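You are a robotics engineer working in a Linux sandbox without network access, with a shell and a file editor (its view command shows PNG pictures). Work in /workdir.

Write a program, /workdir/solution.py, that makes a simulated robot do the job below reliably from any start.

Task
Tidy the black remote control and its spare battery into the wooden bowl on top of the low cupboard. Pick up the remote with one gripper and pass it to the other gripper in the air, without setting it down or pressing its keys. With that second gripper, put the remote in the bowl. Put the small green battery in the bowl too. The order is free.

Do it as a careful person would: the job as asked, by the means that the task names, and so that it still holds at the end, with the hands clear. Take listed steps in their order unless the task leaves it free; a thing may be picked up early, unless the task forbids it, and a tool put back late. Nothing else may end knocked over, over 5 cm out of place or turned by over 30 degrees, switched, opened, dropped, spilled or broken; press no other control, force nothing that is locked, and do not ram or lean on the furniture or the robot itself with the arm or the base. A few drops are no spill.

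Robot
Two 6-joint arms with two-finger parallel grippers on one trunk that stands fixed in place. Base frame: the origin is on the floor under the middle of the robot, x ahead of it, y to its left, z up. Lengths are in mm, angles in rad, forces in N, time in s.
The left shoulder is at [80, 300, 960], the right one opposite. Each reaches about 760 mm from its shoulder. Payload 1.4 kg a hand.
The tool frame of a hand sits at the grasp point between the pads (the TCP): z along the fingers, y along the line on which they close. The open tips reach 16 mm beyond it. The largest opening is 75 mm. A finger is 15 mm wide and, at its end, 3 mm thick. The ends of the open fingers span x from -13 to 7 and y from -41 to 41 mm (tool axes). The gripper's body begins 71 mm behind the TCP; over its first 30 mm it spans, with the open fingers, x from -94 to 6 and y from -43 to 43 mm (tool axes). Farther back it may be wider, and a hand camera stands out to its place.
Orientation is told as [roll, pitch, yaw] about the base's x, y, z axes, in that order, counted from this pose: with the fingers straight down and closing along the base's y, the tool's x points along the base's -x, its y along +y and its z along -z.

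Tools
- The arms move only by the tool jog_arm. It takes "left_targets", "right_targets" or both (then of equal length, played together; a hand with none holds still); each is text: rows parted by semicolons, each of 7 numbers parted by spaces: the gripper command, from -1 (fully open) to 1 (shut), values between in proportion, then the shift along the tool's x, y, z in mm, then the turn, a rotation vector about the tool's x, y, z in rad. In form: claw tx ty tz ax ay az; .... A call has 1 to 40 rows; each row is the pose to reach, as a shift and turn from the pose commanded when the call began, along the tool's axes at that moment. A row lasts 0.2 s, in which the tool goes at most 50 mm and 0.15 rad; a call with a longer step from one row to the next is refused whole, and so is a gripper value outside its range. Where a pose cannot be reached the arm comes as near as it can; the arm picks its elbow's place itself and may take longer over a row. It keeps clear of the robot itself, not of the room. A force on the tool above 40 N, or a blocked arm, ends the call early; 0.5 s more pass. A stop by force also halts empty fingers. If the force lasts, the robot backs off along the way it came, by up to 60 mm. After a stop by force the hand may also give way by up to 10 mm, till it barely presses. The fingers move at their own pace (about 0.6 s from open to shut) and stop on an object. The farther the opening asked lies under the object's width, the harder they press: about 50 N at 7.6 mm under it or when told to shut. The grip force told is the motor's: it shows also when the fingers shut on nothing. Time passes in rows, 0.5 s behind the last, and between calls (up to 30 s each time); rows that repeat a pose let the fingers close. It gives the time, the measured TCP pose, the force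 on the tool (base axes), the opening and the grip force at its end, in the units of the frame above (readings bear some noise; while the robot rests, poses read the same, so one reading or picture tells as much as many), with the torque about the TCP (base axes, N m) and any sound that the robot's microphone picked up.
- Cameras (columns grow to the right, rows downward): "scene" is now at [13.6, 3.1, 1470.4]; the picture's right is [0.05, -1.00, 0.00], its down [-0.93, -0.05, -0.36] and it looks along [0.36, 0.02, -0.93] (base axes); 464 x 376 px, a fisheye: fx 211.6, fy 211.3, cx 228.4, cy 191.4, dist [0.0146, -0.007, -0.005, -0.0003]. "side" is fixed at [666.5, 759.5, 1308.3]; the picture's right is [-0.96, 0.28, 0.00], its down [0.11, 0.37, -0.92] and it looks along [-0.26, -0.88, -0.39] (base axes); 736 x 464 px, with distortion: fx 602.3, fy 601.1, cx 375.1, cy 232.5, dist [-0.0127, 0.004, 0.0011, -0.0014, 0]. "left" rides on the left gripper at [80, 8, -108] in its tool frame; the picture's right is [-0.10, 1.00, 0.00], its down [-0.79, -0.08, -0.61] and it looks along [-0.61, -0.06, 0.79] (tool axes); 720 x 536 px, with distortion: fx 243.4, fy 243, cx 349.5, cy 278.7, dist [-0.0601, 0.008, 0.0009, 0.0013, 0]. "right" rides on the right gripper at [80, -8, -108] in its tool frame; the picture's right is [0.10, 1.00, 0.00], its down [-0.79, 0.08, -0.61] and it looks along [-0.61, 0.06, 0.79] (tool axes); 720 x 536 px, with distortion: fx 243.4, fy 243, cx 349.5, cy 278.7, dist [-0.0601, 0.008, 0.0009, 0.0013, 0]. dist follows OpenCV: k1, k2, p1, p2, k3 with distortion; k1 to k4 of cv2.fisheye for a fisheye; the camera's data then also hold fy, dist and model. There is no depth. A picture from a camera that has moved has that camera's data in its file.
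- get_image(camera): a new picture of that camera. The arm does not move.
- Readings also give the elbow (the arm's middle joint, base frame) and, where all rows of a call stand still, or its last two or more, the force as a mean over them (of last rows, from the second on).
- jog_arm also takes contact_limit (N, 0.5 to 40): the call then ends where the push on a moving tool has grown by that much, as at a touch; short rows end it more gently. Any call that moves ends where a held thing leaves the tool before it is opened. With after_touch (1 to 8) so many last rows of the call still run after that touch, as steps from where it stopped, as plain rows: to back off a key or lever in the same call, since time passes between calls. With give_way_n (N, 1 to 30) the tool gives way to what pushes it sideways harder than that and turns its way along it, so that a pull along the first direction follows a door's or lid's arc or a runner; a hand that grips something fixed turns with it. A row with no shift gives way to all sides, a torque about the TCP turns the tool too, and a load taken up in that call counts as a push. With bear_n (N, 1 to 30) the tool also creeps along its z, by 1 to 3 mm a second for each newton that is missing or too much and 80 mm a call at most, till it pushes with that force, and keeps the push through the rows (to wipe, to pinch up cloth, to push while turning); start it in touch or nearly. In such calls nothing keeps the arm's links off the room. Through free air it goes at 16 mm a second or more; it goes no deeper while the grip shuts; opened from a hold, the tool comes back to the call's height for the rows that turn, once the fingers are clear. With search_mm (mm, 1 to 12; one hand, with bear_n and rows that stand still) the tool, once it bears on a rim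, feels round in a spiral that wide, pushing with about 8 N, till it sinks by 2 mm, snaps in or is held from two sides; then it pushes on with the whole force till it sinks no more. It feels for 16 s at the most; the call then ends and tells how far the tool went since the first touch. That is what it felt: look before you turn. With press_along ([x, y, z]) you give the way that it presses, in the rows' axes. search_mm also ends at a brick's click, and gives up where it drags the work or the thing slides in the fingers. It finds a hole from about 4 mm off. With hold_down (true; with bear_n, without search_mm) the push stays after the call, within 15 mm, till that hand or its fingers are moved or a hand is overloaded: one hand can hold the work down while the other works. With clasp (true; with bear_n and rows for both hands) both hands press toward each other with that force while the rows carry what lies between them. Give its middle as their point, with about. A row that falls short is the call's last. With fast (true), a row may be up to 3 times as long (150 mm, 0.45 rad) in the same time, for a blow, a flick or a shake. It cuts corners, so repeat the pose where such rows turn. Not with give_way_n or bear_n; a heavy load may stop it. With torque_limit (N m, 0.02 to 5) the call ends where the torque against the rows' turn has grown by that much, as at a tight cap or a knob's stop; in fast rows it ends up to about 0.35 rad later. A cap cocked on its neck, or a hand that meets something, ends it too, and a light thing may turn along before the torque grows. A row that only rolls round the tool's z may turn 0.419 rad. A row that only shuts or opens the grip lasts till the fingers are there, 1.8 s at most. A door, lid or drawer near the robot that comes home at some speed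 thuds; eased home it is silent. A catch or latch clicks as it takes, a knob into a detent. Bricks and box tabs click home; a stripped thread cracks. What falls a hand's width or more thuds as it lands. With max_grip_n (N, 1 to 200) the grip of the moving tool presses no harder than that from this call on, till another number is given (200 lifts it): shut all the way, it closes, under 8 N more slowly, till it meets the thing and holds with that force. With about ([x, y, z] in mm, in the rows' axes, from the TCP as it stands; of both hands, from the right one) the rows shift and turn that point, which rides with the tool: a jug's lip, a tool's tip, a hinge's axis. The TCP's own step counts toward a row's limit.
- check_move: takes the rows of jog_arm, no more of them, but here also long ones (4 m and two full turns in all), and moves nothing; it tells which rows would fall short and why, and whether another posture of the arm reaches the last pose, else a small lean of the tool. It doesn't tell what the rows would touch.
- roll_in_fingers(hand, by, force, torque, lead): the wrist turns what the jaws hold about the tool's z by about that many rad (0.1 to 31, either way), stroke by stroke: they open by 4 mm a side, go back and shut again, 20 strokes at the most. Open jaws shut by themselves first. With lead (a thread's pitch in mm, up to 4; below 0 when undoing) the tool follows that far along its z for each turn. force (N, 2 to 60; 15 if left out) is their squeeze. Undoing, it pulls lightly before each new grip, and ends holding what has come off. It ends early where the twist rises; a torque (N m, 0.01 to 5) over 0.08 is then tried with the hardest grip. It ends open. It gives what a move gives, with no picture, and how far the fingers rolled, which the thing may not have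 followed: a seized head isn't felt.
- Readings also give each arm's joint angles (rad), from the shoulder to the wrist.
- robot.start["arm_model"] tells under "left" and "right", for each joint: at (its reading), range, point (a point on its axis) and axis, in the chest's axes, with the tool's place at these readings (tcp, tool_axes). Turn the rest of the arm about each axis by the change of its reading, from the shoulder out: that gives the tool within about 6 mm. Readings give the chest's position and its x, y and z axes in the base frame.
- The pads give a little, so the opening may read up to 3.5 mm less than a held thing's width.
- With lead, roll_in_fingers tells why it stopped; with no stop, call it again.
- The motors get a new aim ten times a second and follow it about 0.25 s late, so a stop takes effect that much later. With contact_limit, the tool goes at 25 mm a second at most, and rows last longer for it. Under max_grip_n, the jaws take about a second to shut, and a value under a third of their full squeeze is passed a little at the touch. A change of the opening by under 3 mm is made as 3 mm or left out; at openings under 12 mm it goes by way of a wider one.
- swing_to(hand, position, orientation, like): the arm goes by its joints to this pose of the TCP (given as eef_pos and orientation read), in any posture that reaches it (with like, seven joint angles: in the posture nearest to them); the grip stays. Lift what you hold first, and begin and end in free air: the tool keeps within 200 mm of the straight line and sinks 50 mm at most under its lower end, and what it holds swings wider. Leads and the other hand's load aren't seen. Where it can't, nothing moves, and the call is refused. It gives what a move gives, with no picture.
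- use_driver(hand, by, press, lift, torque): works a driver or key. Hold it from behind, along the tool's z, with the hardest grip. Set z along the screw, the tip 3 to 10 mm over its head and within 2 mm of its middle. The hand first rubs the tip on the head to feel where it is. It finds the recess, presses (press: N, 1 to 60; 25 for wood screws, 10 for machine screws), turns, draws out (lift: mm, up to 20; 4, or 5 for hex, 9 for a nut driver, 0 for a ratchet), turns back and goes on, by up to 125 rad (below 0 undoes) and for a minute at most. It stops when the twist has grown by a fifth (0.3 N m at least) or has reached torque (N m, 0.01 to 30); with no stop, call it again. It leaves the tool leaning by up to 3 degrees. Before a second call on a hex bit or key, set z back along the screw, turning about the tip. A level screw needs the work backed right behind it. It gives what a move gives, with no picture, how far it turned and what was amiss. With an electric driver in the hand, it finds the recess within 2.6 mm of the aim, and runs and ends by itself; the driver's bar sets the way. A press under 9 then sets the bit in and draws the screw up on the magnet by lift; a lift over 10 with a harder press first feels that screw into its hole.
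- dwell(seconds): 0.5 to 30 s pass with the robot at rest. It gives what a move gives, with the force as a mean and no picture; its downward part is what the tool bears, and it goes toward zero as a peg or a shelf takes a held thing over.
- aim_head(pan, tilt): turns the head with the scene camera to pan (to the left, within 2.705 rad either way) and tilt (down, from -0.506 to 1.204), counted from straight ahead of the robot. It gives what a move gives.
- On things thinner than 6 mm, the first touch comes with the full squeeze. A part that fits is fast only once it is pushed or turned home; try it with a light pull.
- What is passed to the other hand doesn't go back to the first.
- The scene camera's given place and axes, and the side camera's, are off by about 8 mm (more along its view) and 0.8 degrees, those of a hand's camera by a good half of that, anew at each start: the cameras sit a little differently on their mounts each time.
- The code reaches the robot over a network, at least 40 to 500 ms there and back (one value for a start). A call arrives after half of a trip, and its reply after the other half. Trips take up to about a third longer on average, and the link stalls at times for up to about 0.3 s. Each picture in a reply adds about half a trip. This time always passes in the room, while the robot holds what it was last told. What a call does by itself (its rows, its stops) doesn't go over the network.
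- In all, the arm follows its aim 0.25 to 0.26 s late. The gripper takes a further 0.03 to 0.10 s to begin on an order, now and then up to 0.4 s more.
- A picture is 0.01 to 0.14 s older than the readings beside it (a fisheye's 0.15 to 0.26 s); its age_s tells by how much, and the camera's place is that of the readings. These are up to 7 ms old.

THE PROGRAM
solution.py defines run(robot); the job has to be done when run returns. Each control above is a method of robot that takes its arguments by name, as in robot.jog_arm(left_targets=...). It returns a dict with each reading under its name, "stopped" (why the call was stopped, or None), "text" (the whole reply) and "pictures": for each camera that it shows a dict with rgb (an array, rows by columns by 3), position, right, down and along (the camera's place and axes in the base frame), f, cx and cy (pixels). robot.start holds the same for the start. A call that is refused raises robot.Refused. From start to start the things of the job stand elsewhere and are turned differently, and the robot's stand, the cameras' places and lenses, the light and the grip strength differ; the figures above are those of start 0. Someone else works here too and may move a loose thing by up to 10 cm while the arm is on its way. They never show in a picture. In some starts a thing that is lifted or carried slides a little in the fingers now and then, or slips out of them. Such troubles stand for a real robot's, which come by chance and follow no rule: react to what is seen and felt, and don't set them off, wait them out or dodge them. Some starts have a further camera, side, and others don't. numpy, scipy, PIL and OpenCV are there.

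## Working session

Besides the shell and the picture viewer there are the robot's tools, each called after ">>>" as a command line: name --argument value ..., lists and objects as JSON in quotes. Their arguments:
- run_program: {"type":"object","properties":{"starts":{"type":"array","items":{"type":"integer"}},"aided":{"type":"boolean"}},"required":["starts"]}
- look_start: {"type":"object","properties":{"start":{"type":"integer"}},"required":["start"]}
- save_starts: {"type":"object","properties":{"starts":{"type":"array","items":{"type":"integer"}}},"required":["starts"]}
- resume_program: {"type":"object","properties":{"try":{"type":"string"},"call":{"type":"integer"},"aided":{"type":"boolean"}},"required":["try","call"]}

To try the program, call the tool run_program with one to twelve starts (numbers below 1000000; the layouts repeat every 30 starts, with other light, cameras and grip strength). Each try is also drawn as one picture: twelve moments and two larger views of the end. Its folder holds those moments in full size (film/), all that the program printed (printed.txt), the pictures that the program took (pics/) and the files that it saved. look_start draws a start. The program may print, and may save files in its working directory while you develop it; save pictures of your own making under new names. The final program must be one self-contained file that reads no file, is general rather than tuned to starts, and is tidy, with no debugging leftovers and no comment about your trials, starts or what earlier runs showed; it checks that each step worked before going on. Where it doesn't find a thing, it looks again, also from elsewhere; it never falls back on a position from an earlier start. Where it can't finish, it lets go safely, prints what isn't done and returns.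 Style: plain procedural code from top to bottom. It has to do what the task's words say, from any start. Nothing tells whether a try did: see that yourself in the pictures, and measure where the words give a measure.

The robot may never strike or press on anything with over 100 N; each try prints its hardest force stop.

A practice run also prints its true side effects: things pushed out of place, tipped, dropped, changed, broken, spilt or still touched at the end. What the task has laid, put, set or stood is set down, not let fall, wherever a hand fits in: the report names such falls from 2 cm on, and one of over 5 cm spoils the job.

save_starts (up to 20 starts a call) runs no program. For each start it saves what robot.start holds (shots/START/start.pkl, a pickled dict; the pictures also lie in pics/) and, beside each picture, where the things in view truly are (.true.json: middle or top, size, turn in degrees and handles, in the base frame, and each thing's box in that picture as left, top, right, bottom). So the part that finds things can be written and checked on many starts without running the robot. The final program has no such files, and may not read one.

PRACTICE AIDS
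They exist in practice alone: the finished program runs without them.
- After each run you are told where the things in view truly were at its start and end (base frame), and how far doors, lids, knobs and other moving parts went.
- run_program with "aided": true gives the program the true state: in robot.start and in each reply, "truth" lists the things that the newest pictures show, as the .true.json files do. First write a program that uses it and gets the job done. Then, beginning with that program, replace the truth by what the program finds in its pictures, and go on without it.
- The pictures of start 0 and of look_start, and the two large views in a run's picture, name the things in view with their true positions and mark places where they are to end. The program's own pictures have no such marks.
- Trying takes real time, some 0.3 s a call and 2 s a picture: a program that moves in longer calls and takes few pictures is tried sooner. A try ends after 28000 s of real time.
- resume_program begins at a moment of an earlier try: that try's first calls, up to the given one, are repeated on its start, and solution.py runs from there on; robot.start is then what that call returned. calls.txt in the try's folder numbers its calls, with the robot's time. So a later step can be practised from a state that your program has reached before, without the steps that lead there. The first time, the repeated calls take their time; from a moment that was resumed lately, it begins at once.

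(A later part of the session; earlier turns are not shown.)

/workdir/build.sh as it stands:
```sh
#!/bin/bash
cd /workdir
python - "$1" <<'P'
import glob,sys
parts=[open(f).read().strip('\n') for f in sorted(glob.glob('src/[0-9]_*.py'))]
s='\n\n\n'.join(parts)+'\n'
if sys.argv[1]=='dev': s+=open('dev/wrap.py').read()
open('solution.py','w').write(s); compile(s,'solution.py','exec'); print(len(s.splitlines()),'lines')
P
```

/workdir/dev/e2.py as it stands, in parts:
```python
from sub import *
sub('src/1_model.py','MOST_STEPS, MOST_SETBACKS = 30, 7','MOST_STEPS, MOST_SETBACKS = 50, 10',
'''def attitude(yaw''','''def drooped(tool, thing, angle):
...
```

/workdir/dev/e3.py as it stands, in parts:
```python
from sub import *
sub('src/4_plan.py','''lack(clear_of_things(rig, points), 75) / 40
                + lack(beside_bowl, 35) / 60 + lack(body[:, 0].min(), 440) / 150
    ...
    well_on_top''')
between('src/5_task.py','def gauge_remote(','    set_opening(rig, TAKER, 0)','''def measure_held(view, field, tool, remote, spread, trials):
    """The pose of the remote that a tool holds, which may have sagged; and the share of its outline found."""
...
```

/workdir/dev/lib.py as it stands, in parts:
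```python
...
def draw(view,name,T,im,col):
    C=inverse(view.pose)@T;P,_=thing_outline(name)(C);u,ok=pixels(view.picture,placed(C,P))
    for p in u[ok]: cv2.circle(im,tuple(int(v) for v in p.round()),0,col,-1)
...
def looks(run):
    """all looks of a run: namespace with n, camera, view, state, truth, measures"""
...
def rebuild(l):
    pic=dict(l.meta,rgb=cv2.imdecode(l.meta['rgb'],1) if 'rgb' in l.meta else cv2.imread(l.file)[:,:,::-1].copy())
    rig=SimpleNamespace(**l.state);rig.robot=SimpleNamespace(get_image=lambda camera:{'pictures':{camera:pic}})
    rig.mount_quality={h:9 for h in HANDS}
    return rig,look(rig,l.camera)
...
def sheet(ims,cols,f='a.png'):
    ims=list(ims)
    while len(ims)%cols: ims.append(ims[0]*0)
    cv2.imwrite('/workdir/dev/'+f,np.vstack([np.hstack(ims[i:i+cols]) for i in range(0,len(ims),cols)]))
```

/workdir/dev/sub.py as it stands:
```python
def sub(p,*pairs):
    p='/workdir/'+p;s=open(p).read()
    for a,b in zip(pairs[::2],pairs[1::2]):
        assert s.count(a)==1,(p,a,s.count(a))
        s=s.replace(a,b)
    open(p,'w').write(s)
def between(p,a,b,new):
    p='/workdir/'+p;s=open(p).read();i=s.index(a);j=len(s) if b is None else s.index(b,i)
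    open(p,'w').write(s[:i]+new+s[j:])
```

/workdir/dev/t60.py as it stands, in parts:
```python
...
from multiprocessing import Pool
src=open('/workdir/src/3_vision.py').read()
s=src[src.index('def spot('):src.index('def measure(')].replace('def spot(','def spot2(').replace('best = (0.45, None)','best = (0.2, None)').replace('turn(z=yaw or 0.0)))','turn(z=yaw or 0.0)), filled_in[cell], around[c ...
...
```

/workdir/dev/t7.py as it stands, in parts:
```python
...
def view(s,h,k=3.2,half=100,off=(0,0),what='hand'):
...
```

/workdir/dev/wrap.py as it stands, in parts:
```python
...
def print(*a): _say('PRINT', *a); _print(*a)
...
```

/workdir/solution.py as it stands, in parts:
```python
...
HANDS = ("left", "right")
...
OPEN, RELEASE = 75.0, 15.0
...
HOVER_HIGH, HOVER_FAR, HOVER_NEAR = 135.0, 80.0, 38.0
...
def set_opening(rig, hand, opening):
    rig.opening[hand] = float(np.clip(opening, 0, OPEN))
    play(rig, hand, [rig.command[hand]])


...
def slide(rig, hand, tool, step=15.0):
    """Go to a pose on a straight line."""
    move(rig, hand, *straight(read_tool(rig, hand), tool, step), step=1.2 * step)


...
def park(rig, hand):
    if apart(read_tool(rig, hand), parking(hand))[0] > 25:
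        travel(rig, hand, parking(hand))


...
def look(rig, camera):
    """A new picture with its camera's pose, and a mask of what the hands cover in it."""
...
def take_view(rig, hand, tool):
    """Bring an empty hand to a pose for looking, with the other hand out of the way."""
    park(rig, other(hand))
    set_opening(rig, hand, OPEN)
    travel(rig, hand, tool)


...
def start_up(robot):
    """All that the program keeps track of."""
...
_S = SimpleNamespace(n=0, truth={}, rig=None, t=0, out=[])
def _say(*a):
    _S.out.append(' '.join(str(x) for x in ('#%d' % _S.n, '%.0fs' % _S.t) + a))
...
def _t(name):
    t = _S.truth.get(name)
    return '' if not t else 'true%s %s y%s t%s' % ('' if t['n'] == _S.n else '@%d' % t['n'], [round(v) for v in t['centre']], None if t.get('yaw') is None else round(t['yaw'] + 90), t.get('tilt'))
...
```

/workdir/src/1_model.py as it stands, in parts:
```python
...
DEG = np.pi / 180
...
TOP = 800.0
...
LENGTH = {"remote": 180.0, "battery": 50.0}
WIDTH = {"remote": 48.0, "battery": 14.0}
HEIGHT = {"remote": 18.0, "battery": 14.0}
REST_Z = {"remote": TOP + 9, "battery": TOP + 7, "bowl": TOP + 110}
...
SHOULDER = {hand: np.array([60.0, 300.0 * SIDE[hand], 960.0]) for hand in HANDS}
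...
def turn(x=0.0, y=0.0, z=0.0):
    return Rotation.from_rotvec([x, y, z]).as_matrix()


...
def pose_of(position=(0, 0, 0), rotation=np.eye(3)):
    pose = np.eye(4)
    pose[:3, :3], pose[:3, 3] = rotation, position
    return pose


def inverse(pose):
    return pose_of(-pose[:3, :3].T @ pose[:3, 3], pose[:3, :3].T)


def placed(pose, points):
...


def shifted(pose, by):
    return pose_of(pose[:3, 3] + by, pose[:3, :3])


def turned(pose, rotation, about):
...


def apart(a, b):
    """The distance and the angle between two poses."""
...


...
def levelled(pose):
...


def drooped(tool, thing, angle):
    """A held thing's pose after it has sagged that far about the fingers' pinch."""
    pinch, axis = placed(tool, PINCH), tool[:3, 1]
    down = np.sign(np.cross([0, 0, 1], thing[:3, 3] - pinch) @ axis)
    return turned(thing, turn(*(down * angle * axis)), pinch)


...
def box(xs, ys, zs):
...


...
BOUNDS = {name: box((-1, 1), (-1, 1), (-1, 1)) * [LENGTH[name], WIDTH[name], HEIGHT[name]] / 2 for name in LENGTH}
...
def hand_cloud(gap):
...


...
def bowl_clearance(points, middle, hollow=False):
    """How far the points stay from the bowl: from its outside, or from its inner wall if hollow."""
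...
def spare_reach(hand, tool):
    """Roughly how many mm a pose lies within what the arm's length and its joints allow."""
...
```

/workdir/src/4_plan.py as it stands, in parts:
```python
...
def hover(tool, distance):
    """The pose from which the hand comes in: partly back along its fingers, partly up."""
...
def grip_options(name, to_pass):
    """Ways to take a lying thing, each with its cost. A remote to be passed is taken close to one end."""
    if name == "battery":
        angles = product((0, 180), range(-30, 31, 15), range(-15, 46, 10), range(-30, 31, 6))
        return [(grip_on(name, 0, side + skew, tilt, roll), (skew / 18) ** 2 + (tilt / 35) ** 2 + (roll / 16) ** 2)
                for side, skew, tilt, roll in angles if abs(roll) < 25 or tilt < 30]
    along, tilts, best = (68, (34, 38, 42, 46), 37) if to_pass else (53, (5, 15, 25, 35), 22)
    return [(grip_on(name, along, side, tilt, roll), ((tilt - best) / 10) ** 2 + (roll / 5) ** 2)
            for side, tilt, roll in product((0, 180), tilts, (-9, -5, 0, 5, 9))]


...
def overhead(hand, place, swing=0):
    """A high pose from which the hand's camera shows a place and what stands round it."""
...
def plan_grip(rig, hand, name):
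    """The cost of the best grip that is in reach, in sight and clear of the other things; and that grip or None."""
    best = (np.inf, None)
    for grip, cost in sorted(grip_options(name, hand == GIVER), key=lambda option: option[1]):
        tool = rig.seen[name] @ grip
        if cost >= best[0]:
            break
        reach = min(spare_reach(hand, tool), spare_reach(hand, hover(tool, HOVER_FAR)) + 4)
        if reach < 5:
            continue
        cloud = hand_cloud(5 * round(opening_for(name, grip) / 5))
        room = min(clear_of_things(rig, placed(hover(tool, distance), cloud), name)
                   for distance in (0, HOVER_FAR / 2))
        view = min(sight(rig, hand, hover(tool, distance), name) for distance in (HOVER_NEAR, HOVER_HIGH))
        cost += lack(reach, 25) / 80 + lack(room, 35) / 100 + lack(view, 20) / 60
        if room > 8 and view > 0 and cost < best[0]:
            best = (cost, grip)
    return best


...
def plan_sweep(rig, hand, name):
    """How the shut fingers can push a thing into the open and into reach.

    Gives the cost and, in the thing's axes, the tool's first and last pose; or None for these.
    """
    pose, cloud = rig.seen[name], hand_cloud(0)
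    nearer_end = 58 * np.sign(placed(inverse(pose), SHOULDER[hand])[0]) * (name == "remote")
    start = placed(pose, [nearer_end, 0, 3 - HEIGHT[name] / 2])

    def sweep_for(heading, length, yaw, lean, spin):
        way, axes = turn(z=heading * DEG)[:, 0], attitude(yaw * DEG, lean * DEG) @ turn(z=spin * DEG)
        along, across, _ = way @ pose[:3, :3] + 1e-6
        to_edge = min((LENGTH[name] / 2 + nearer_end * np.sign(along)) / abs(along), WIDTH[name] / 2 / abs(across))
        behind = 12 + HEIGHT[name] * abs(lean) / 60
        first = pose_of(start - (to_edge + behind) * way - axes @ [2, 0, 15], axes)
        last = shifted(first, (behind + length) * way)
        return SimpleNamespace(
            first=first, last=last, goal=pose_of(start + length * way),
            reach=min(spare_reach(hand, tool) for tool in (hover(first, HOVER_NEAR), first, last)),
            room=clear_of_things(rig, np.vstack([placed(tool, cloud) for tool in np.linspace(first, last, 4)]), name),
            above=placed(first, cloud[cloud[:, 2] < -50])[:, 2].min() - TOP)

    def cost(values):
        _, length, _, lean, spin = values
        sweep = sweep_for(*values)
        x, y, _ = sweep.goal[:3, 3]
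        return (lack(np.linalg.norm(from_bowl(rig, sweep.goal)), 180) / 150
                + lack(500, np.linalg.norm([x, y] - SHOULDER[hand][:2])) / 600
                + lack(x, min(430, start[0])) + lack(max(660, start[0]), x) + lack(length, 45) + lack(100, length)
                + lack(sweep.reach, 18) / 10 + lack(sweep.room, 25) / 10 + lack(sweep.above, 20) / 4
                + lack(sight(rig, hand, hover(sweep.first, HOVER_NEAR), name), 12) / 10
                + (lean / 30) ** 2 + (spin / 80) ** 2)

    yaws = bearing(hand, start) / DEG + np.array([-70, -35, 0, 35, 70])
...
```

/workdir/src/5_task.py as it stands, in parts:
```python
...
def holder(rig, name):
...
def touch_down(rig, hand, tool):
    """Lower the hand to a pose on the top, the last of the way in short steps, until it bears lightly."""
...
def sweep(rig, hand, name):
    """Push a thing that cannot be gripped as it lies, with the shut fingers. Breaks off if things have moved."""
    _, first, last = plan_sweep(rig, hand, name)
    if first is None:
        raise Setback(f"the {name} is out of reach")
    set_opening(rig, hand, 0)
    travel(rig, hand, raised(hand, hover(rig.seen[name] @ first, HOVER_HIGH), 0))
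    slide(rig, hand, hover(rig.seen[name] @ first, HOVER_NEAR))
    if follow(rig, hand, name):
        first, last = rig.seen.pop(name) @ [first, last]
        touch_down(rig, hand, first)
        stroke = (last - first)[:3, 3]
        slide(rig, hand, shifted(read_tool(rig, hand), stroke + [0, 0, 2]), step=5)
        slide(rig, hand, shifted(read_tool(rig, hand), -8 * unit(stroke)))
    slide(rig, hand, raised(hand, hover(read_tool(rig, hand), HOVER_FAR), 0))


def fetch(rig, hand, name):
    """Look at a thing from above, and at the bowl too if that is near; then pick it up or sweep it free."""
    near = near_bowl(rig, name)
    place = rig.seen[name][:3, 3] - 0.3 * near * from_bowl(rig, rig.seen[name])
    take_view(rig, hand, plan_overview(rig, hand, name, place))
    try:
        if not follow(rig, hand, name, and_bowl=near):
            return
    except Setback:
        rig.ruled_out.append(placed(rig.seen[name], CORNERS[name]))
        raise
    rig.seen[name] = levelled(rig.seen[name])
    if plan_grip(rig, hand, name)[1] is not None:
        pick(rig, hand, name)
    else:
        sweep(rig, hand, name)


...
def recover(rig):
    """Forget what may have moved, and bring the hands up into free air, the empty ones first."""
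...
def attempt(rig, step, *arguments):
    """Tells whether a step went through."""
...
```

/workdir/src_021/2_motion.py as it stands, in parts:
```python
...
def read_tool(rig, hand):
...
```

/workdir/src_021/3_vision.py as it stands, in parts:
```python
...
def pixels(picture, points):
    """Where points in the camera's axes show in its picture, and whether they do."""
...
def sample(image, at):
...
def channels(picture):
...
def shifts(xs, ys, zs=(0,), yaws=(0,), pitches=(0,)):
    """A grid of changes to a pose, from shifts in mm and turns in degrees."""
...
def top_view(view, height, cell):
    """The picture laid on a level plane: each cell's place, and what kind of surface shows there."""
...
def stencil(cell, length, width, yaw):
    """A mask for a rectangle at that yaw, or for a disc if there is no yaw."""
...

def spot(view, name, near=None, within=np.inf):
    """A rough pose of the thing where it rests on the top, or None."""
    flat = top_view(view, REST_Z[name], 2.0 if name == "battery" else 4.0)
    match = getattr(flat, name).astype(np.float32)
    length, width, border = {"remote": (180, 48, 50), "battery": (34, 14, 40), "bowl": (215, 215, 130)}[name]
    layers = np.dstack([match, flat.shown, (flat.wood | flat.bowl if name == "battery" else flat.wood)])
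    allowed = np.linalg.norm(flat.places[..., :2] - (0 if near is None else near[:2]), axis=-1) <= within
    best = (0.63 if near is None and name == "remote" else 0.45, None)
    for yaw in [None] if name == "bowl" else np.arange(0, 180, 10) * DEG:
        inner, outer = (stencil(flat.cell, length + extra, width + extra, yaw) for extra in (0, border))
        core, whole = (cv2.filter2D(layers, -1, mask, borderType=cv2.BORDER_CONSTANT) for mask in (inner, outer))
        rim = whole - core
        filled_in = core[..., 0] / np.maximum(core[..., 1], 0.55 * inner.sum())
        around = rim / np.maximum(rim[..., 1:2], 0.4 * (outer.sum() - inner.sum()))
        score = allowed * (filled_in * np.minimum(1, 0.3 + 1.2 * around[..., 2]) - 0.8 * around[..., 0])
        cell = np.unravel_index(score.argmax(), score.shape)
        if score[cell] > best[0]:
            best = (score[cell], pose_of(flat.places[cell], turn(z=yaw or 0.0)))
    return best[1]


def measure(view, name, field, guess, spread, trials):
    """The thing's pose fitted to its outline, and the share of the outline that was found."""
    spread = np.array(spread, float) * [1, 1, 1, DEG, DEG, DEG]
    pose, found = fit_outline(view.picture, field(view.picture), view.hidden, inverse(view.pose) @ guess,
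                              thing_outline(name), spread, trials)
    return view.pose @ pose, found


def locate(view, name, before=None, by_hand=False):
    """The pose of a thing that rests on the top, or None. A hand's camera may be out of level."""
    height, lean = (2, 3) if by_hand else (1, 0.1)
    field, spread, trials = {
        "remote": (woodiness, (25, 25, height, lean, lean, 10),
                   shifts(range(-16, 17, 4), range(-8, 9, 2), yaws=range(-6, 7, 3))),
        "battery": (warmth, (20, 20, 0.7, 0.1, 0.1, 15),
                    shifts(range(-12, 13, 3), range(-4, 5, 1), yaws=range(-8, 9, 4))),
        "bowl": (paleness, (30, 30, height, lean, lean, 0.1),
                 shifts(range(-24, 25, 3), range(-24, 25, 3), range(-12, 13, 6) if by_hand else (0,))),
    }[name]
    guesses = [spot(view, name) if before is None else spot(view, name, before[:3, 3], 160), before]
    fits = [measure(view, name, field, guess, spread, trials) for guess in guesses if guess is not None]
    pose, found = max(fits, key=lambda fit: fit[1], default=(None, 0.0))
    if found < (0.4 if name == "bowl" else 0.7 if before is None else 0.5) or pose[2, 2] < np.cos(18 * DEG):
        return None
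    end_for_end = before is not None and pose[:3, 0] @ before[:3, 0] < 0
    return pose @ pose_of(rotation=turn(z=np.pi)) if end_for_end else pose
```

```bash
cd /workdir/dev; cat > t75.py <<'P'
from lib import *
Ls=looks('025_start1007')
for l in Ls:
    if l.n in (12,15,18):
        rig,v=rebuild(l); T=read_tool(rig,'right'); cl=hand_cloud(25); P=placed(T,cl); b=rig.seen['bowl'][:3,3]
        d=np.array([bowl_clearance(p[None],b) for p in P]); i=np.argsort(d)[:4]
        print(l.n,b,T[:3,3],d[i],cl[i].round().tolist(),P[i[0]])
        if l.n==18:
            im=v.picture['rgb'][:,:,::-1].copy(); draw(v,'bowl',rig.seen['bowl'],im,(255,0,255)); cv2.imwrite('a.png',im)
        if l.n==15:
            c,g=plan_grip(rig,'right','battery'); t=rig.seen['battery']@g
            print(c,[round(float(bowl_clearance(placed(hover(t,x),cl),b)),1) for x in range(0,100,10)])
P
python t75.py
```

```text
12 [498.2 120.7 914.3] [499.6 -31.9 945.5] [35.8 38.  44.6 46.2] [[8.0, 12.0, 15.0], [-3.0, 12.0, 15.0], [8.0, -12.0, 15.0], [8.0, 12.0, 4.0]] [499.8 -11.3 940.9]
15 [493.9 119.3 912.1] [496.8 -16.5 893.9] [10.  13.3 13.5 16. ] [[8.0, 12.0, 15.0], [8.0, 12.0, 4.0], [8.0, 20.0, -6.0], [-3.0, 12.0, 15.0]] [497.2   4.1 889.4]
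10.282393432734528 [9.6, 10.6, 9.9, 9.8, 9.8, 10.1, 9.5, 10.0, 10.4, 10.8]
18 [491.4 121.2 912.1] [500.6  -3.7 875.3] [3.9 5.9 7.5 7.6] [[8.0, 12.0, 15.0], [8.0, 20.0, -6.0], [8.0, 24.0, -16.0], [8.0, 12.0, 4.0]] [501.2  17.1 871.7]
```

View /workdir/dev/a.png

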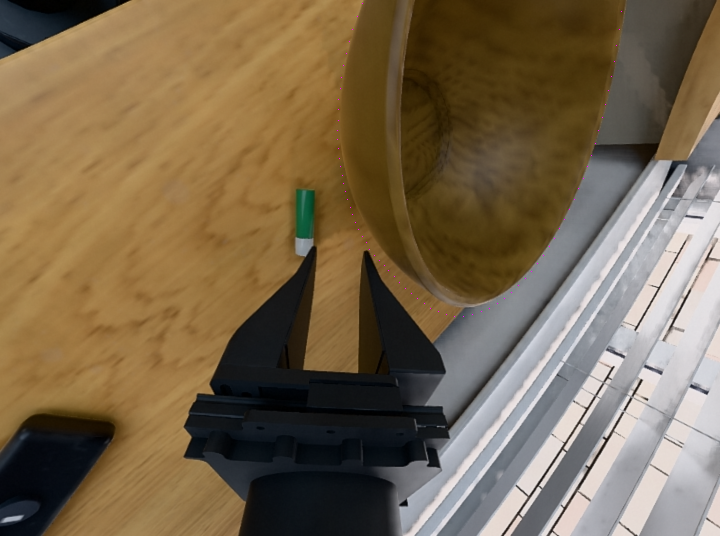

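```bash
cd /workdir/dev; python - <<'P'
from sub import *
sub('src/4_plan.py','''range(-15, 46, 10), range(-30, 31, 6))''','''range(-15, 46, 10), range(-24, 25, 6))''',
'''                for side, skew, tilt, roll in angles if abs(roll) < 25 or tilt < 30]''','''                for side, skew, tilt, roll in angles]''',
'''                   for distance in (0, HOVER_FAR / 2))''','''                   for distance in (0, HOVER_NEAR, HOVER_FAR))''',
'''        if room > 8 and view > 0 and cost < best[0]:''','''        if room > 19 and view > 0 and cost < best[0]:''')
P
cd ..; ./build.sh dev; cat >> solution.py <<'P'
def _run(robot):
    rig = start_up(robot)
    for hand in HANDS: set_opening(rig, hand, OPEN)
    for pan, tilt in ((0.05, 0.97), (-0.3, 0.85), (0.35, 1.15)):
        rig.now = rig.robot.aim_head(pan=pan, tilt=tilt); rig.now = rig.robot.dwell(seconds=0.5); look(rig, "scene")
    for hand, swings in (("right", (-70, -35, 0, 35, 70)), ("left", (-35, 0, 35))):
        for swing in swings:
            take_view(rig, hand, overhead(hand, np.array([428, -133, 809.]), swing)); look(rig, hand)
    park(rig, "left")
P
```

```text
1346 lines
```

>>> resume_program --try "023_start1007" --call 28 --aided true

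```text
start 1007: the program ran to its end; ended at 91 s after 41 calls; force stops 0; side effects: none; picture: runs/026_start1007/film.png
truly, at the start (base frame, mm): remote control middle [521.0, -279.0, 809.0], turned -166.0 degrees; wooden salad bowl middle [520.0, 211.0, 855.0], turned -89.0 degrees; rechargeable battery middle [497.0, 7.0, 807.0], turned -126.0 degrees; remote control volume up key middle [521.0, -277.0, 820.0], slid to -0.0 (shut 0.0, open 2.0); remote control volume down key middle [513.0, -244.0, 820.0], slid to -0.0 (shut 0.0, open 2.0); remote control channel key middle [529.0, -310.0, 820.0], slid to -0.0 (shut 0.0, open 2.0); remote control power key middle [537.0, -343.0, 820.0], slid to -0.0 (shut 0.0, open 2.0); left games cupboard drawer middle [493.0, 325.0, 671.0], slid to 0.0 (shut 0.0, open 300.0); right games cupboard drawer middle [493.0, -125.0, 671.0], slid to 0.0 (shut 0.0, open 300.0); slate coaster middle [594.0, 398.0, 809.0], turned -93.0 degrees; slate coaster middle [593.0, 401.0, 803.0], turned -90.0 degrees; film disc middle [646.0, 511.0, 801.0], turned -180.0 degrees
truly, at the end (base frame, mm): remote control middle [521.0, -279.0, 809.0], turned -166.0 degrees; wooden salad bowl middle [496.0, 115.0, 855.0], turned -90.0 degrees; rechargeable battery middle [497.0, 7.0, 807.0], turned -126.0 degrees; remote control power key middle [537.0, -343.0, 820.0], slid to -0.0 (shut 0.0, open 2.0); remote control channel key middle [529.0, -310.0, 820.0], slid to -0.0 (shut 0.0, open 2.0); remote control volume up key middle [521.0, -277.0, 820.0], slid to -0.0 (shut 0.0, open 2.0); remote control volume down key middle [513.0, -244.0, 820.0], slid to -0.0 (shut 0.0, open 2.0); slate coaster middle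 [594.0, 398.0, 809.0], turned -93.0 degrees; slate coaster middle [593.0, 401.0, 803.0], turned -90.0 degrees; left games cupboard drawer middle [493.0, 325.0, 671.0], slid to 0.0 (shut 0.0, open 300.0); film disc middle [646.0, 511.0, 801.0], turned -180.0 degrees
truly, parts that move: remote control volume up key slides from 0 (shut) to 2 (open) mm: -0 at the start, -0 to -0 on the way, -0 at the end; remote control volume down key slides from 0 (shut) to 2 (open) mm: -0 at the start, -0 to -0 on the way, -0 at the end; remote control channel key slides from 0 (shut) to 2 (open) mm: -0 at the start, -0 to -0 on the way, -0 at the end; remote control power key slides from 0 (shut) to 2 (open) mm: -0 at the start, -0 to -0 on the way, -0 at the end; left games cupboard drawer slides from 0 (shut) to 300 (open) mm: 0 at the start, 0 to 0 on the way, 0 at the end; right games cupboard drawer slides from 0 (shut) to 300 (open) mm: 0 at the start, 0 to 0 on the way, 0 at the end
```

```bash
cd /workdir; tail -3 runs/023_start1007/calls.txt
```

```text
427 647.3 s jog_arm
428 648.1 s swing_to
429 652.4 s jog_arm
```

>>> resume_program --try "023_start1007" --call 429 --aided true

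```text
start 1007: the program ran to its end; ended at 701 s after 41 calls; force stops 0; side effects: remote on the floor; picture: runs/027_start1007/film.png
truly, at the start (base frame, mm): remote control middle [521.0, -279.0, 809.0], turned -166.0 degrees; wooden salad bowl middle [520.0, 211.0, 855.0], turned -89.0 degrees; rechargeable battery middle [497.0, 7.0, 807.0], turned -126.0 degrees; remote control volume up key middle [521.0, -277.0, 820.0], slid to -0.0 (shut 0.0, open 2.0); remote control volume down key middle [513.0, -244.0, 820.0], slid to -0.0 (shut 0.0, open 2.0); remote control channel key middle [529.0, -310.0, 820.0], slid to -0.0 (shut 0.0, open 2.0); remote control power key middle [537.0, -343.0, 820.0], slid to -0.0 (shut 0.0, open 2.0); left games cupboard drawer middle [493.0, 325.0, 671.0], slid to 0.0 (shut 0.0, open 300.0); right games cupboard drawer middle [493.0, -125.0, 671.0], slid to 0.0 (shut 0.0, open 300.0); slate coaster middle [594.0, 398.0, 809.0], turned -93.0 degrees; slate coaster middle [593.0, 401.0, 803.0], turned -90.0 degrees; film disc middle [646.0, 511.0, 801.0], turned -180.0 degrees
truly, at the end (base frame, mm): remote control middle [264.0, -361.0, 13.0], turned 41.0 degrees; wooden salad bowl middle [496.0, 115.0, 855.0], turned -90.0 degrees; rechargeable battery middle [497.0, 7.0, 807.0], turned -126.0 degrees; slate coaster middle [594.0, 398.0, 809.0], turned -93.0 degrees; slate coaster middle [593.0, 401.0, 803.0], turned -90.0 degrees; left games cupboard drawer middle [493.0, 325.0, 671.0], slid to 0.0 (shut 0.0, open 300.0); film disc middle [646.0, 511.0, 801.0], turned -180.0 degrees
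truly, parts that move: remote control volume up key slides from 0 (shut) to 2 (open) mm: -0 at the start, -0 to -0 on the way, -0 at the end; remote control volume down key slides from 0 (shut) to 2 (open) mm: -0 at the start, -0 to -0 on the way, -0 at the end; remote control channel key slides from 0 (shut) to 2 (open) mm: -0 at the start, -0 to -0 on the way, -0 at the end; remote control power key slides from 0 (shut) to 2 (open) mm: -0 at the start, -0 to -0 on the way, -0 at the end; left games cupboard drawer slides from 0 (shut) to 300 (open) mm: 0 at the start, 0 to 0 on the way, 0 at the end; right games cupboard drawer slides from 0 (shut) to 300 (open) mm: 0 at the start, 0 to 0 on the way, 0 at the end
```

```bash
cd /workdir; grep "" runs/027_start1007/trace.txt | head -5; awk 'NR>=420 && NR<=432' runs/027_start1007/calls.txt | tr '\n' ';'; echo; awk 'NR>=420' runs/023_start1007/calls.txt | tr '\n' ';'; cd dev; python - <<'P'
from lib import *
Ls=looks('027_start1007')
for l in Ls[:5]: print(l.n,l.camera,l.truth.get('remote',{}).get('centre'))
sheet([cv2.resize(rebuild(l)[1].picture['rgb'][:,:,::-1],(464,376)) for l in Ls[:4]],4)
P
```

```text
#0 652s   calibrate left 1.00 [  83.     7.9 -105.8]
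#0 652s   calibrate right 0.43 [  90.8   -1.2 -101.9]
#1 654s     open left 75 gap 74.9 force 0.0 z 992
#2 655s TEXT heard: thud, thud
#2 655s     open right 75 gap 74.9 force 0.0 z 988
420 627.8 s jog_arm;421 629.3 s jog_arm;422 630.9 s jog_arm;423 640.5 s jog_arm;424 644.0 s jog_arm;425 644.8 s jog_arm;426 645.6 s jog_arm;427 647.2 s jog_arm;428 648.1 s swing_to;429 652.4 s jog_arm;430 652.5 s get_image;431 652.7 s get_image;432 654.2 s jog_arm;
420 627.8 s jog_arm;421 629.3 s jog_arm;422 630.9 s jog_arm;423 640.5 s jog_arm;424 643.8 s jog_arm;425 644.6 s jog_arm;426 645.6 s jog_arm;427 647.3 s jog_arm;428 648.1 s swing_to;429 652.4 s jog_arm;5 scene [264.0, -361.0, 13.0]
8 scene [264.0, -361.0, 13.0]
11 scene [264.0, -361.0, 13.0]
15 right [264.0, -361.0, 13.0]
18 right [264.0, -361.0, 13.0]
```

View /workdir/dev/a.png

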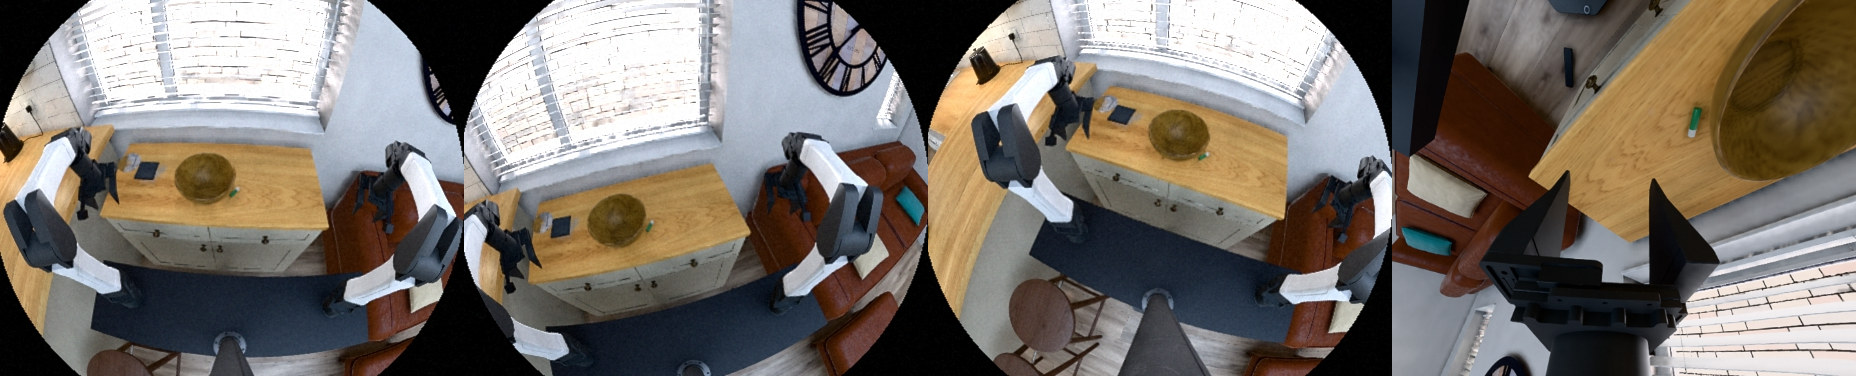

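```bash
cd /workdir/dev; python - <<'P'
from sub import *
between('src/3_vision.py','def spot(','def measure(','''def spot(view, name, standing, near):
    """A rough pose of the thing where it rests on the top, near a place if that is given; or None."""
    flat = top_view(view, TOP + WIDTH[name] / 2 if standing else REST_Z[name], 2.0 if name == "battery" else 4.0)
    match = getattr(flat, name).astype(np.float32)
    length, width, border = {"remote": (180, 24, 70) if standing else (180, 48, 50),
                             "battery": (34, 14, 40), "bowl": (215, 215, 130)}[name]
    layers = np.dstack([match, flat.shown, (flat.wood | flat.bowl if name == "battery" else flat.wood)])
    allowed = near is None or np.linalg.norm(flat.places[..., :2] - near[:2], axis=-1) <= 160
    best = (0.63 if near is None and name == "remote" else 0.45, None)
    for yaw in [None] if name == "bowl" else np.arange(0, 180, 10) * DEG:
        inner, outer = (stencil(flat.cell, length + extra, width + extra, yaw) for extra in (0, border))
        core, whole = (cv2.filter2D(layers, -1, mask, borderType=cv2.BORDER_CONSTANT) for mask in (inner, outer))
        rim = whole - core
        filled_in = core[..., 0] / np.maximum(core[..., 1], 0.55 * inner.sum())
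        around = rim / np.maximum(rim[..., 1:2], 0.4 * (outer.sum() - inner.sum()))
        score = allowed * (filled_in * np.minimum(1, 0.3 + 1.2 * around[..., 2]) - 0.8 * around[..., 0])
        cell = np.unravel_index(score.argmax(), score.shape)
        if score[cell] > best[0]:
            best = (score[cell], pose_of(flat.places[cell], turn(z=yaw or 0.0) @ turn(x=standing * np.pi / 2)))
    return best[1]


''')
between('src/3_vision.py','def locate(',None,'''def fit_resting(view, name, standing, before, by_hand):
    """Like measure, for a thing that lies on the top or stands on its edge. A hand's camera may be out of level."""
    height, lean = (2, 3) if by_hand else (1, 0.1)
    along, across, swings = range(-16, 17, 4), range(-8, 9, 2), range(-6, 7, 3)
    field, spread, trials = {
        ("remote", False): (woodiness, (25, 25, height, lean, lean, 10), shifts(along, across, yaws=swings)),
        ("remote", True): (woodiness, (25, height, 25, lean, 10, lean), shifts(along, (0,), across, pitches=swings)),
        ("battery", False): (warmth, (20, 20, 0.7, 0.1, 0.1, 15),
                             shifts(range(-12, 13, 3), range(-4, 5, 1), yaws=range(-8, 9, 4))),
        ("bowl", False): (paleness, (30, 30, height, lean, lean, 0.1),
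                          shifts(range(-24, 25, 3), range(-24, 25, 3), range(-12, 13, 6) if by_hand else (0,))),
    }[name, standing]
    guesses = [spot(view, name, standing, None if before is None else before[:3, 3]), before]
    fits = [measure(view, name, field, guess, spread, trials) for guess in guesses
            if guess is not None and on_edge(guess) == standing]
    fits = [(pose, found) for pose, found in fits if abs(pose[2, 1 if standing else 2]) > np.cos(18 * DEG)]
    return max(fits, key=lambda fit: fit[1], default=(None, 0.0))


def locate(view, name, before=None, by_hand=False):
    """The pose of a thing that rests on the top, or None. A remote that has fallen may stand on its edge."""
    standing = before is not None and on_edge(before)
    pose, found = fit_resting(view, name, standing, before, by_hand)
    if name == "remote" and found < 0.85:
        otherwise, better = fit_resting(view, name, not standing, before, by_hand)
        if better > max(found + 0.15, 0.8):
            pose, found = otherwise, better
    if found < (0.4 if name == "bowl" else 0.7 if before is None else 0.5):
        return None
    alike = [pose @ pose_of(rotation=turn(*half_turn)) for half_turn in np.pi * np.eye(4, 3)]
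    return pose if before is None else min(alike, key=lambda each: apart(each, before)[1])


def keys_outwards(view, remote):
    """A standing remote's pose with its z on the side of the keys: the near side if the red key shows there."""
    turned_over = remote @ pose_of(rotation=turn(x=np.pi))
    near, far = sorted((remote, turned_over), key=lambda pose: -placed(inverse(pose), view.pose[:3, 3])[2])
    at, _ = pixels(view.picture, placed(inverse(view.pose) @ near, box(range(-78, 79, 3), (-4, 0, 4), (10,))))
    red, green, _ = channels(view.picture)
    return near if sample(red - 2 * green, at).max() > 15 else far
''')
sub('src/1_model.py','''def drooped(''','''def on_edge(pose):
    return bool(abs(pose[2, 1]) > 0.7)


def drooped(''')
sub('src/4_plan.py','''    """How the shut fingers can push a thing into the open and into reach.
''','''    """How the shut fingers can push a thing into the open and into reach, or topple it so that its z is up.
''','''    pose, cloud = rig.seen[name], hand_cloud(0)
    nearer_end = 58 * np.sign(placed(inverse(pose), SHOULDER[hand])[0]) * (name == "remote")
    start = placed(pose, [nearer_end, 0, 3 - HEIGHT[name] / 2])
''','''    pose, cloud = rig.seen[name], hand_cloud(0)
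    off_middle = np.zeros(3)
    if name == "remote" and not on_edge(pose):
        off_middle[0] = 58 * np.sign(placed(inverse(pose), SHOULDER[hand])[0])
    start = placed(pose, off_middle) + [0, 0, 14 if on_edge(pose) else 3 - HEIGHT[name] / 2]
''','''        along, across, _ = way @ pose[:3, :3] + 1e-6
        to_edge = min((LENGTH[name] / 2 + nearer_end * np.sign(along)) / abs(along), WIDTH[name] / 2 / abs(across))
''','''        own_way = way @ pose[:3, :3] + 1e-6
        to_edge = np.min((BOUNDS[name].max(axis=0) + off_middle * np.sign(own_way)) / np.abs(own_way))
''','''goal=pose_of(start + length * way),
''','''goal=pose_of(start + length * way), own_way=own_way,
''','''                + (lean / 30) ** 2 + (spin / 80) ** 2)
''','''                + on_edge(pose) * (300 * sweep.own_way[0] ** 2 + 30 * (1 + sweep.own_way[2]))
                + (lean / 30) ** 2 + (spin / 80) ** 2)
''')
sub('src/5_task.py','''        touch_down(rig, hand, first)
''','''        if standing:
            slide(rig, hand, first, step=10)
        else:
            touch_down(rig, hand, first)
''','''    _, first, last = plan_sweep(rig, hand, name)
''','''    standing = on_edge(rig.seen[name])
    rig.seen[name] = keys_outwards(look(rig, hand), rig.seen[name]) if standing else rig.seen[name]
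    _, first, last = plan_sweep(rig, hand, name)
''','''    rig.seen[name] = levelled(rig.seen[name])
    if plan_grip(rig, hand, name)[1] is not None:
''','''    if not on_edge(rig.seen[name]):
        rig.seen[name] = levelled(rig.seen[name])
    if not on_edge(rig.seen[name]) and plan_grip(rig, hand, name)[1] is not None:
''')
P
cat > edge.py <<'P'
def _run(robot):
    rig = start_up(robot); recover(rig)
    for roll in (60, -60, 75, -75, 50, -50):
        rig.setbacks = 0
        for _ in range(8):
            if holder(rig, "remote"): break
            if not attempt(rig, advance, "remote"): attempt(rig, recover)
        yaw = (20, -30, 50)[abs(roll) % 3]
        rem = pose_of([500, -150, 862], turn(z=yaw * DEG))
        if rig.in_hand["right"][2, 0] < 0: rem = rem @ pose_of(rotation=turn(z=np.pi))
        rem = turned(rem, turn(*(roll * DEG * rem[:3, 0])), rem[:3, 3])
        tool = rem @ inverse(rig.in_hand["right"])
        if spare_reach("right", tool) < 0:
            _say("unreachable", roll); rem = turned(rem, turn(*(-2 * roll * DEG * rem[:3, 0])), rem[:3, 3]); tool = rem @ inverse(rig.in_hand["right"])
        attempt(rig, travel, "right", tool)
        rig.held["right"] = None
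        attempt(rig, set_opening, "right", OPEN)
        attempt(rig, lambda rig: slide(rig, "right", shifted(read_tool(rig, "right"), -90 * read_tool(rig, "right")[:3, 2])))
        attempt(rig, recover); park(rig, "right")
        rig.now = rig.robot.aim_head(pan=0.05, tilt=0.97); rig.now = rig.robot.dwell(seconds=0.5); look(rig, "scene")
        _say("LANDED", roll, _t("remote"), [(k[15:], [round(x) for x in v["centre"]]) for k, v in _S.truth.items() if "power" in k])
        if _S.truth["remote"]["centre"][2] > 818: break
    for pan, tilt in ((-0.3, 0.85), (0.35, 1.15)):
        rig.now = rig.robot.aim_head(pan=pan, tilt=tilt); rig.now = rig.robot.dwell(seconds=0.5); look(rig, "scene")
    for swing in (-70, -35, 35, 70):
        take_view(rig, "right", overhead("right", np.array(_S.truth["remote"]["centre"]), swing)); look(rig, "right")
    _say("NORMAL")
    for _ in range(12):
        if not attempt(rig, advance, "remote"): attempt(rig, recover)
        if holder(rig, "remote"): break
    attempt(rig, withdraw)
P
cd ..; ./build.sh dev; cat dev/edge.py >> solution.py
```

```text
1382 lines
```

>>> run_program --starts '[91,103,107]' --aided true

```text
start 91: the program ran to its end; ended at 339 s after 210 calls; force stops 0; side effects: none; picture: runs/028_start91/film.png
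truly, at the start (base frame, mm): remote control middle [570.0, -168.0, 809.0], turned -64.0 degrees; wooden salad bowl middle [530.0, 235.0, 855.0], turned 88.0 degrees; rechargeable battery middle [408.0, 10.0, 807.0], turned -133.0 degrees; remote control volume down key middle [538.0, -184.0, 820.0], slid to -0.0 (shut 0.0, open 2.0); remote control volume up key middle [568.0, -169.0, 820.0], slid to -0.0 (shut 0.0, open 2.0); remote control channel key middle [599.0, -154.0, 820.0], slid to -0.0 (shut 0.0, open 2.0); remote control power key middle [629.0, -139.0, 820.0], slid to -0.0 (shut 0.0, open 2.0); left games cupboard drawer middle [493.0, 375.0, 671.0], slid to 0.0 (shut 0.0, open 300.0); slate coaster middle [572.0, 448.0, 809.0], turned -93.0 degrees; right games cupboard drawer middle [493.0, -75.0, 671.0], slid to 0.0 (shut 0.0, open 300.0)
truly, at the end (base frame, mm): remote control middle [542.0, 63.0, 809.0], turned -100.0 degrees; wooden salad bowl middle [530.0, 235.0, 855.0], turned 88.0 degrees; rechargeable battery middle [408.0, 10.0, 807.0], turned -133.0 degrees; slate coaster middle [572.0, 448.0, 809.0], turned -93.0 degrees; left games cupboard drawer middle [493.0, 375.0, 671.0], slid to 0.0 (shut 0.0, open 300.0); film disc middle [624.0, 561.0, 801.0], turned -180.0 degrees; remote control volume down key middle [506.0, 69.0, 820.0], slid to -0.0 (shut 0.0, open 2.0); remote control volume up key middle [540.0, 63.0, 820.0], slid to -0.0 (shut 0.0, open 2.0)
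truly, parts that move: remote control volume down key slides from 0 (shut) to 2 (open) mm: -0 at the start, -0 to -0 on the way, -0 at the end; remote control volume up key slides from 0 (shut) to 2 (open) mm: -0 at the start, -0 to -0 on the way, -0 at the end; remote control channel key slides from 0 (shut) to 2 (open) mm: -0 at the start, -0 to -0 on the way, -0 at the end; remote control power key slides from 0 (shut) to 2 (open) mm: -0 at the start, -0 to -0 on the way, -0 at the end; left games cupboard drawer slides from 0 (shut) to 300 (open) mm: 0 at the start, 0 to 0 on the way, 0 at the end; right games cupboard drawer slides from 0 (shut) to 300 (open) mm: 0 at the start, 0 to 0 on the way, 0 at the end

start 103: the program ran to its end; ended at 351 s after 208 calls; force stops 0; side effects: none; picture: runs/028_start103/film.png
truly, at the start (base frame, mm): remote control middle [543.0, -184.0, 809.0], turned -10.0 degrees; wooden salad bowl middle [443.0, 226.0, 855.0], turned -86.0 degrees; rechargeable battery middle [544.0, 26.0, 807.0], turned -2.0 degrees; remote control volume down key middle [537.0, -219.0, 820.0], slid to -0.0 (shut 0.0, open 2.0); remote control volume up key middle [543.0, -186.0, 820.0], slid to -0.0 (shut 0.0, open 2.0); remote control channel key middle [549.0, -153.0, 820.0], slid to -0.0 (shut 0.0, open 2.0); left games cupboard drawer middle [493.0, 325.0, 671.0], slid to 0.0 (shut 0.0, open 300.0); remote control power key middle [555.0, -119.0, 820.0], slid to -0.0 (shut 0.0, open 2.0); slate coaster middle [633.0, 351.0, 809.0], turned -93.0 degrees; slate coaster middle [632.0, 354.0, 803.0], turned -90.0 degrees; right games cupboard drawer middle [493.0, -125.0, 671.0], slid to 0.0 (shut 0.0, open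 300.0); film disc middle [685.0, 463.0, 801.0], turned -180.0 degrees
truly, at the end (base frame, mm): remote control middle [467.0, -32.0, 809.0], turned -108.0 degrees; wooden salad bowl middle [443.0, 226.0, 855.0], turned -86.0 degrees; rechargeable battery middle [544.0, 26.0, 807.0], turned -2.0 degrees; slate coaster middle [633.0, 351.0, 809.0], turned -93.0 degrees; slate coaster middle [632.0, 354.0, 803.0], turned -90.0 degrees; left games cupboard drawer middle [493.0, 325.0, 671.0], slid to 0.0 (shut 0.0, open 300.0); film disc middle [685.0, 463.0, 801.0], turned -180.0 degrees; remote control volume down key middle [433.0, -21.0, 820.0], slid to -0.0 (shut 0.0, open 2.0); remote control volume up key middle [465.0, -31.0, 820.0], slid to -0.0 (shut 0.0, open 2.0); remote control channel key middle [497.0, -42.0, 820.0], slid to -0.0 (shut 0.0, open 2.0); remote control power key middle [530.0, -52.0, 820.0], slid to -0.0 (shut 0.0, open 2.0)
truly, parts that move: remote control volume down key slides from 0 (shut) to 2 (open) mm: -0 at the start, -0 to -0 on the way, -0 at the end; remote control volume up key slides from 0 (shut) to 2 (open) mm: -0 at the start, -0 to -0 on the way, -0 at the end; remote control channel key slides from 0 (shut) to 2 (open) mm: -0 at the start, -0 to -0 on the way, -0 at the end; left games cupboard drawer slides from 0 (shut) to 300 (open) mm: 0 at the start, 0 to 0 on the way, 0 at the end; remote control power key slides from 0 (shut) to 2 (open) mm: -0 at the start, -0 to -0 on the way, -0 at the end; right games cupboard drawer slides from 0 (shut) to 300 (open) mm: 0 at the start, 0 to 0 on the way, 0 at the end

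start 107: the program ran to its end; ended at 367 s after 211 calls; force stops 0; side effects: none; picture: runs/028_start107/film.png
truly, at the start (base frame, mm): remote control middle [521.0, -279.0, 809.0], turned -166.0 degrees; wooden salad bowl middle [520.0, 211.0, 855.0], turned -89.0 degrees; rechargeable battery middle [497.0, 7.0, 807.0], turned -126.0 degrees; remote control volume up key middle [521.0, -277.0, 820.0], slid to -0.0 (shut 0.0, open 2.0); remote control volume down key middle [513.0, -244.0, 820.0], slid to -0.0 (shut 0.0, open 2.0); remote control channel key middle [529.0, -310.0, 820.0], slid to -0.0 (shut 0.0, open 2.0); remote control power key middle [537.0, -343.0, 820.0], slid to -0.0 (shut 0.0, open 2.0); left games cupboard drawer middle [493.0, 325.0, 671.0], slid to 0.0 (shut 0.0, open 300.0); right games cupboard drawer middle [493.0, -125.0, 671.0], slid to 0.0 (shut 0.0, open 300.0); slate coaster middle [594.0, 398.0, 809.0], turned -93.0 degrees; slate coaster middle [593.0, 401.0, 803.0], turned -90.0 degrees
truly, at the end (base frame, mm): remote control middle [457.0, -60.0, 809.0], turned -107.0 degrees; wooden salad bowl middle [520.0, 211.0, 855.0], turned -89.0 degrees; rechargeable battery middle [497.0, 7.0, 807.0], turned -126.0 degrees; slate coaster middle [594.0, 398.0, 809.0], turned -93.0 degrees; slate coaster middle [593.0, 401.0, 803.0], turned -90.0 degrees; left games cupboard drawer middle [493.0, 325.0, 671.0], slid to 0.0 (shut 0.0, open 300.0); film disc middle [646.0, 511.0, 801.0], turned -180.0 degrees; remote control volume down key middle [422.0, -49.0, 820.0], slid to -0.0 (shut 0.0, open 2.0); remote control volume up key middle [455.0, -59.0, 820.0], slid to -0.0 (shut 0.0, open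 2.0); remote control channel key middle [487.0, -69.0, 820.0], slid to -0.0 (shut 0.0, open 2.0); remote control power key middle [520.0, -79.0, 820.0], slid to -0.0 (shut 0.0, open 2.0)
truly, parts that move: remote control volume up key slides from 0 (shut) to 2 (open) mm: -0 at the start, -0 to -0 on the way, -0 at the end; remote control volume down key slides from 0 (shut) to 2 (open) mm: -0 at the start, -0 to -0 on the way, -0 at the end; remote control channel key slides from 0 (shut) to 2 (open) mm: -0 at the start, -0 to -0 on the way, -0 at the end; remote control power key slides from 0 (shut) to 2 (open) mm: -0 at the start, -0 to -0 on the way, -0 at the end; left games cupboard drawer slides from 0 (shut) to 300 (open) mm: 0 at the start, 0 to 0 on the way, 0 at the end; right games cupboard drawer slides from 0 (shut) to 300 (open) mm: 0 at the start, 0 to 0 on the way, 0 at the end
```

```bash
cd /workdir; for s in 91 103 107; do echo == $s; grep "LANDED\|unreach\|PRINT\|NORMAL\|SWEEP\|CRASH\|thud" runs/028_start$s/trace.txt | cut -c1-150; done
```

```text
== 91
#33 51s LANDED 60 true [483, -139, 809] y14 t0 [('power key', [547, -124, 820])]
#60 93s LANDED -60 true [506, -179, 809] y27 t0 [('power key', [565, -149, 820])]
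#87 136s LANDED 75 true [483, -121, 809] y7 t0 [('power key', [549, -113, 820])]
#114 180s LANDED -75 true [507, -192, 809] y29 t0 [('power key', [564, -160, 820])]
#141 224s LANDED 50 true [481, -148, 809] y51 t0 [('power key', [522, -96, 820])]
#168 267s LANDED -50 true [498, -168, 809] y57 t0 [('power key', [534, -113, 820])]
#186 291s NORMAL
== 103
#33 56s LANDED 60 true [486, -138, 809] y12 t0 [('power key', [550, -124, 820])]
#59 98s LANDED -60 true [501, -180, 809] y32 t0 [('power key', [557, -145, 820])]
#86 144s LANDED 75 true [479, -117, 809] y9 t0 [('power key', [544, -107, 820])]
#112 188s LANDED -75 true [509, -195, 809] y24 t0 [('power key', [569, -168, 820])]
#139 233s LANDED 50 true [477, -146, 809] y43 t0 [('power key', [526, -101, 820])]
#166 278s LANDED -50 true [500, -177, 809] y45 t0 [('power key', [547, -130, 820])]
#184 302s NORMAL
== 107
#33 60s LANDED 60 true [502, -170, 809] y24 t0 [('power key', [562, -143, 820])]
#60 105s LANDED -60 true [503, -170, 809] y24 t0 [('power key', [563, -143, 820])]
#87 151s LANDED 75 true [490, -117, 809] y11 t0 [('power key', [554, -104, 820])]
#114 198s LANDED -75 true [512, -189, 809] y29 t0 [('power key', [570, -156, 820])]
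#141 244s LANDED 50 true [485, -146, 809] y41 t0 [('power key', [535, -103, 820])]
#168 290s LANDED -50 true [502, -172, 809] y55 t0 [('power key', [540, -118, 820])]
#187 317s NORMAL
```

```bash
cd /workdir; sed -i 's/for roll in (60, -60, 75, -75, 50, -50):/for roll in (92, -92, 100, -100, 110, -110):/; s/500, -150, 862/500, -150, 858/; s/yaw = (20, -30, 50)\[abs(roll) % 3\]/yaw = 25/' dev/edge.py; ./build.sh dev; cat dev/edge.py >> solution.py
```

```text
1382 lines
```

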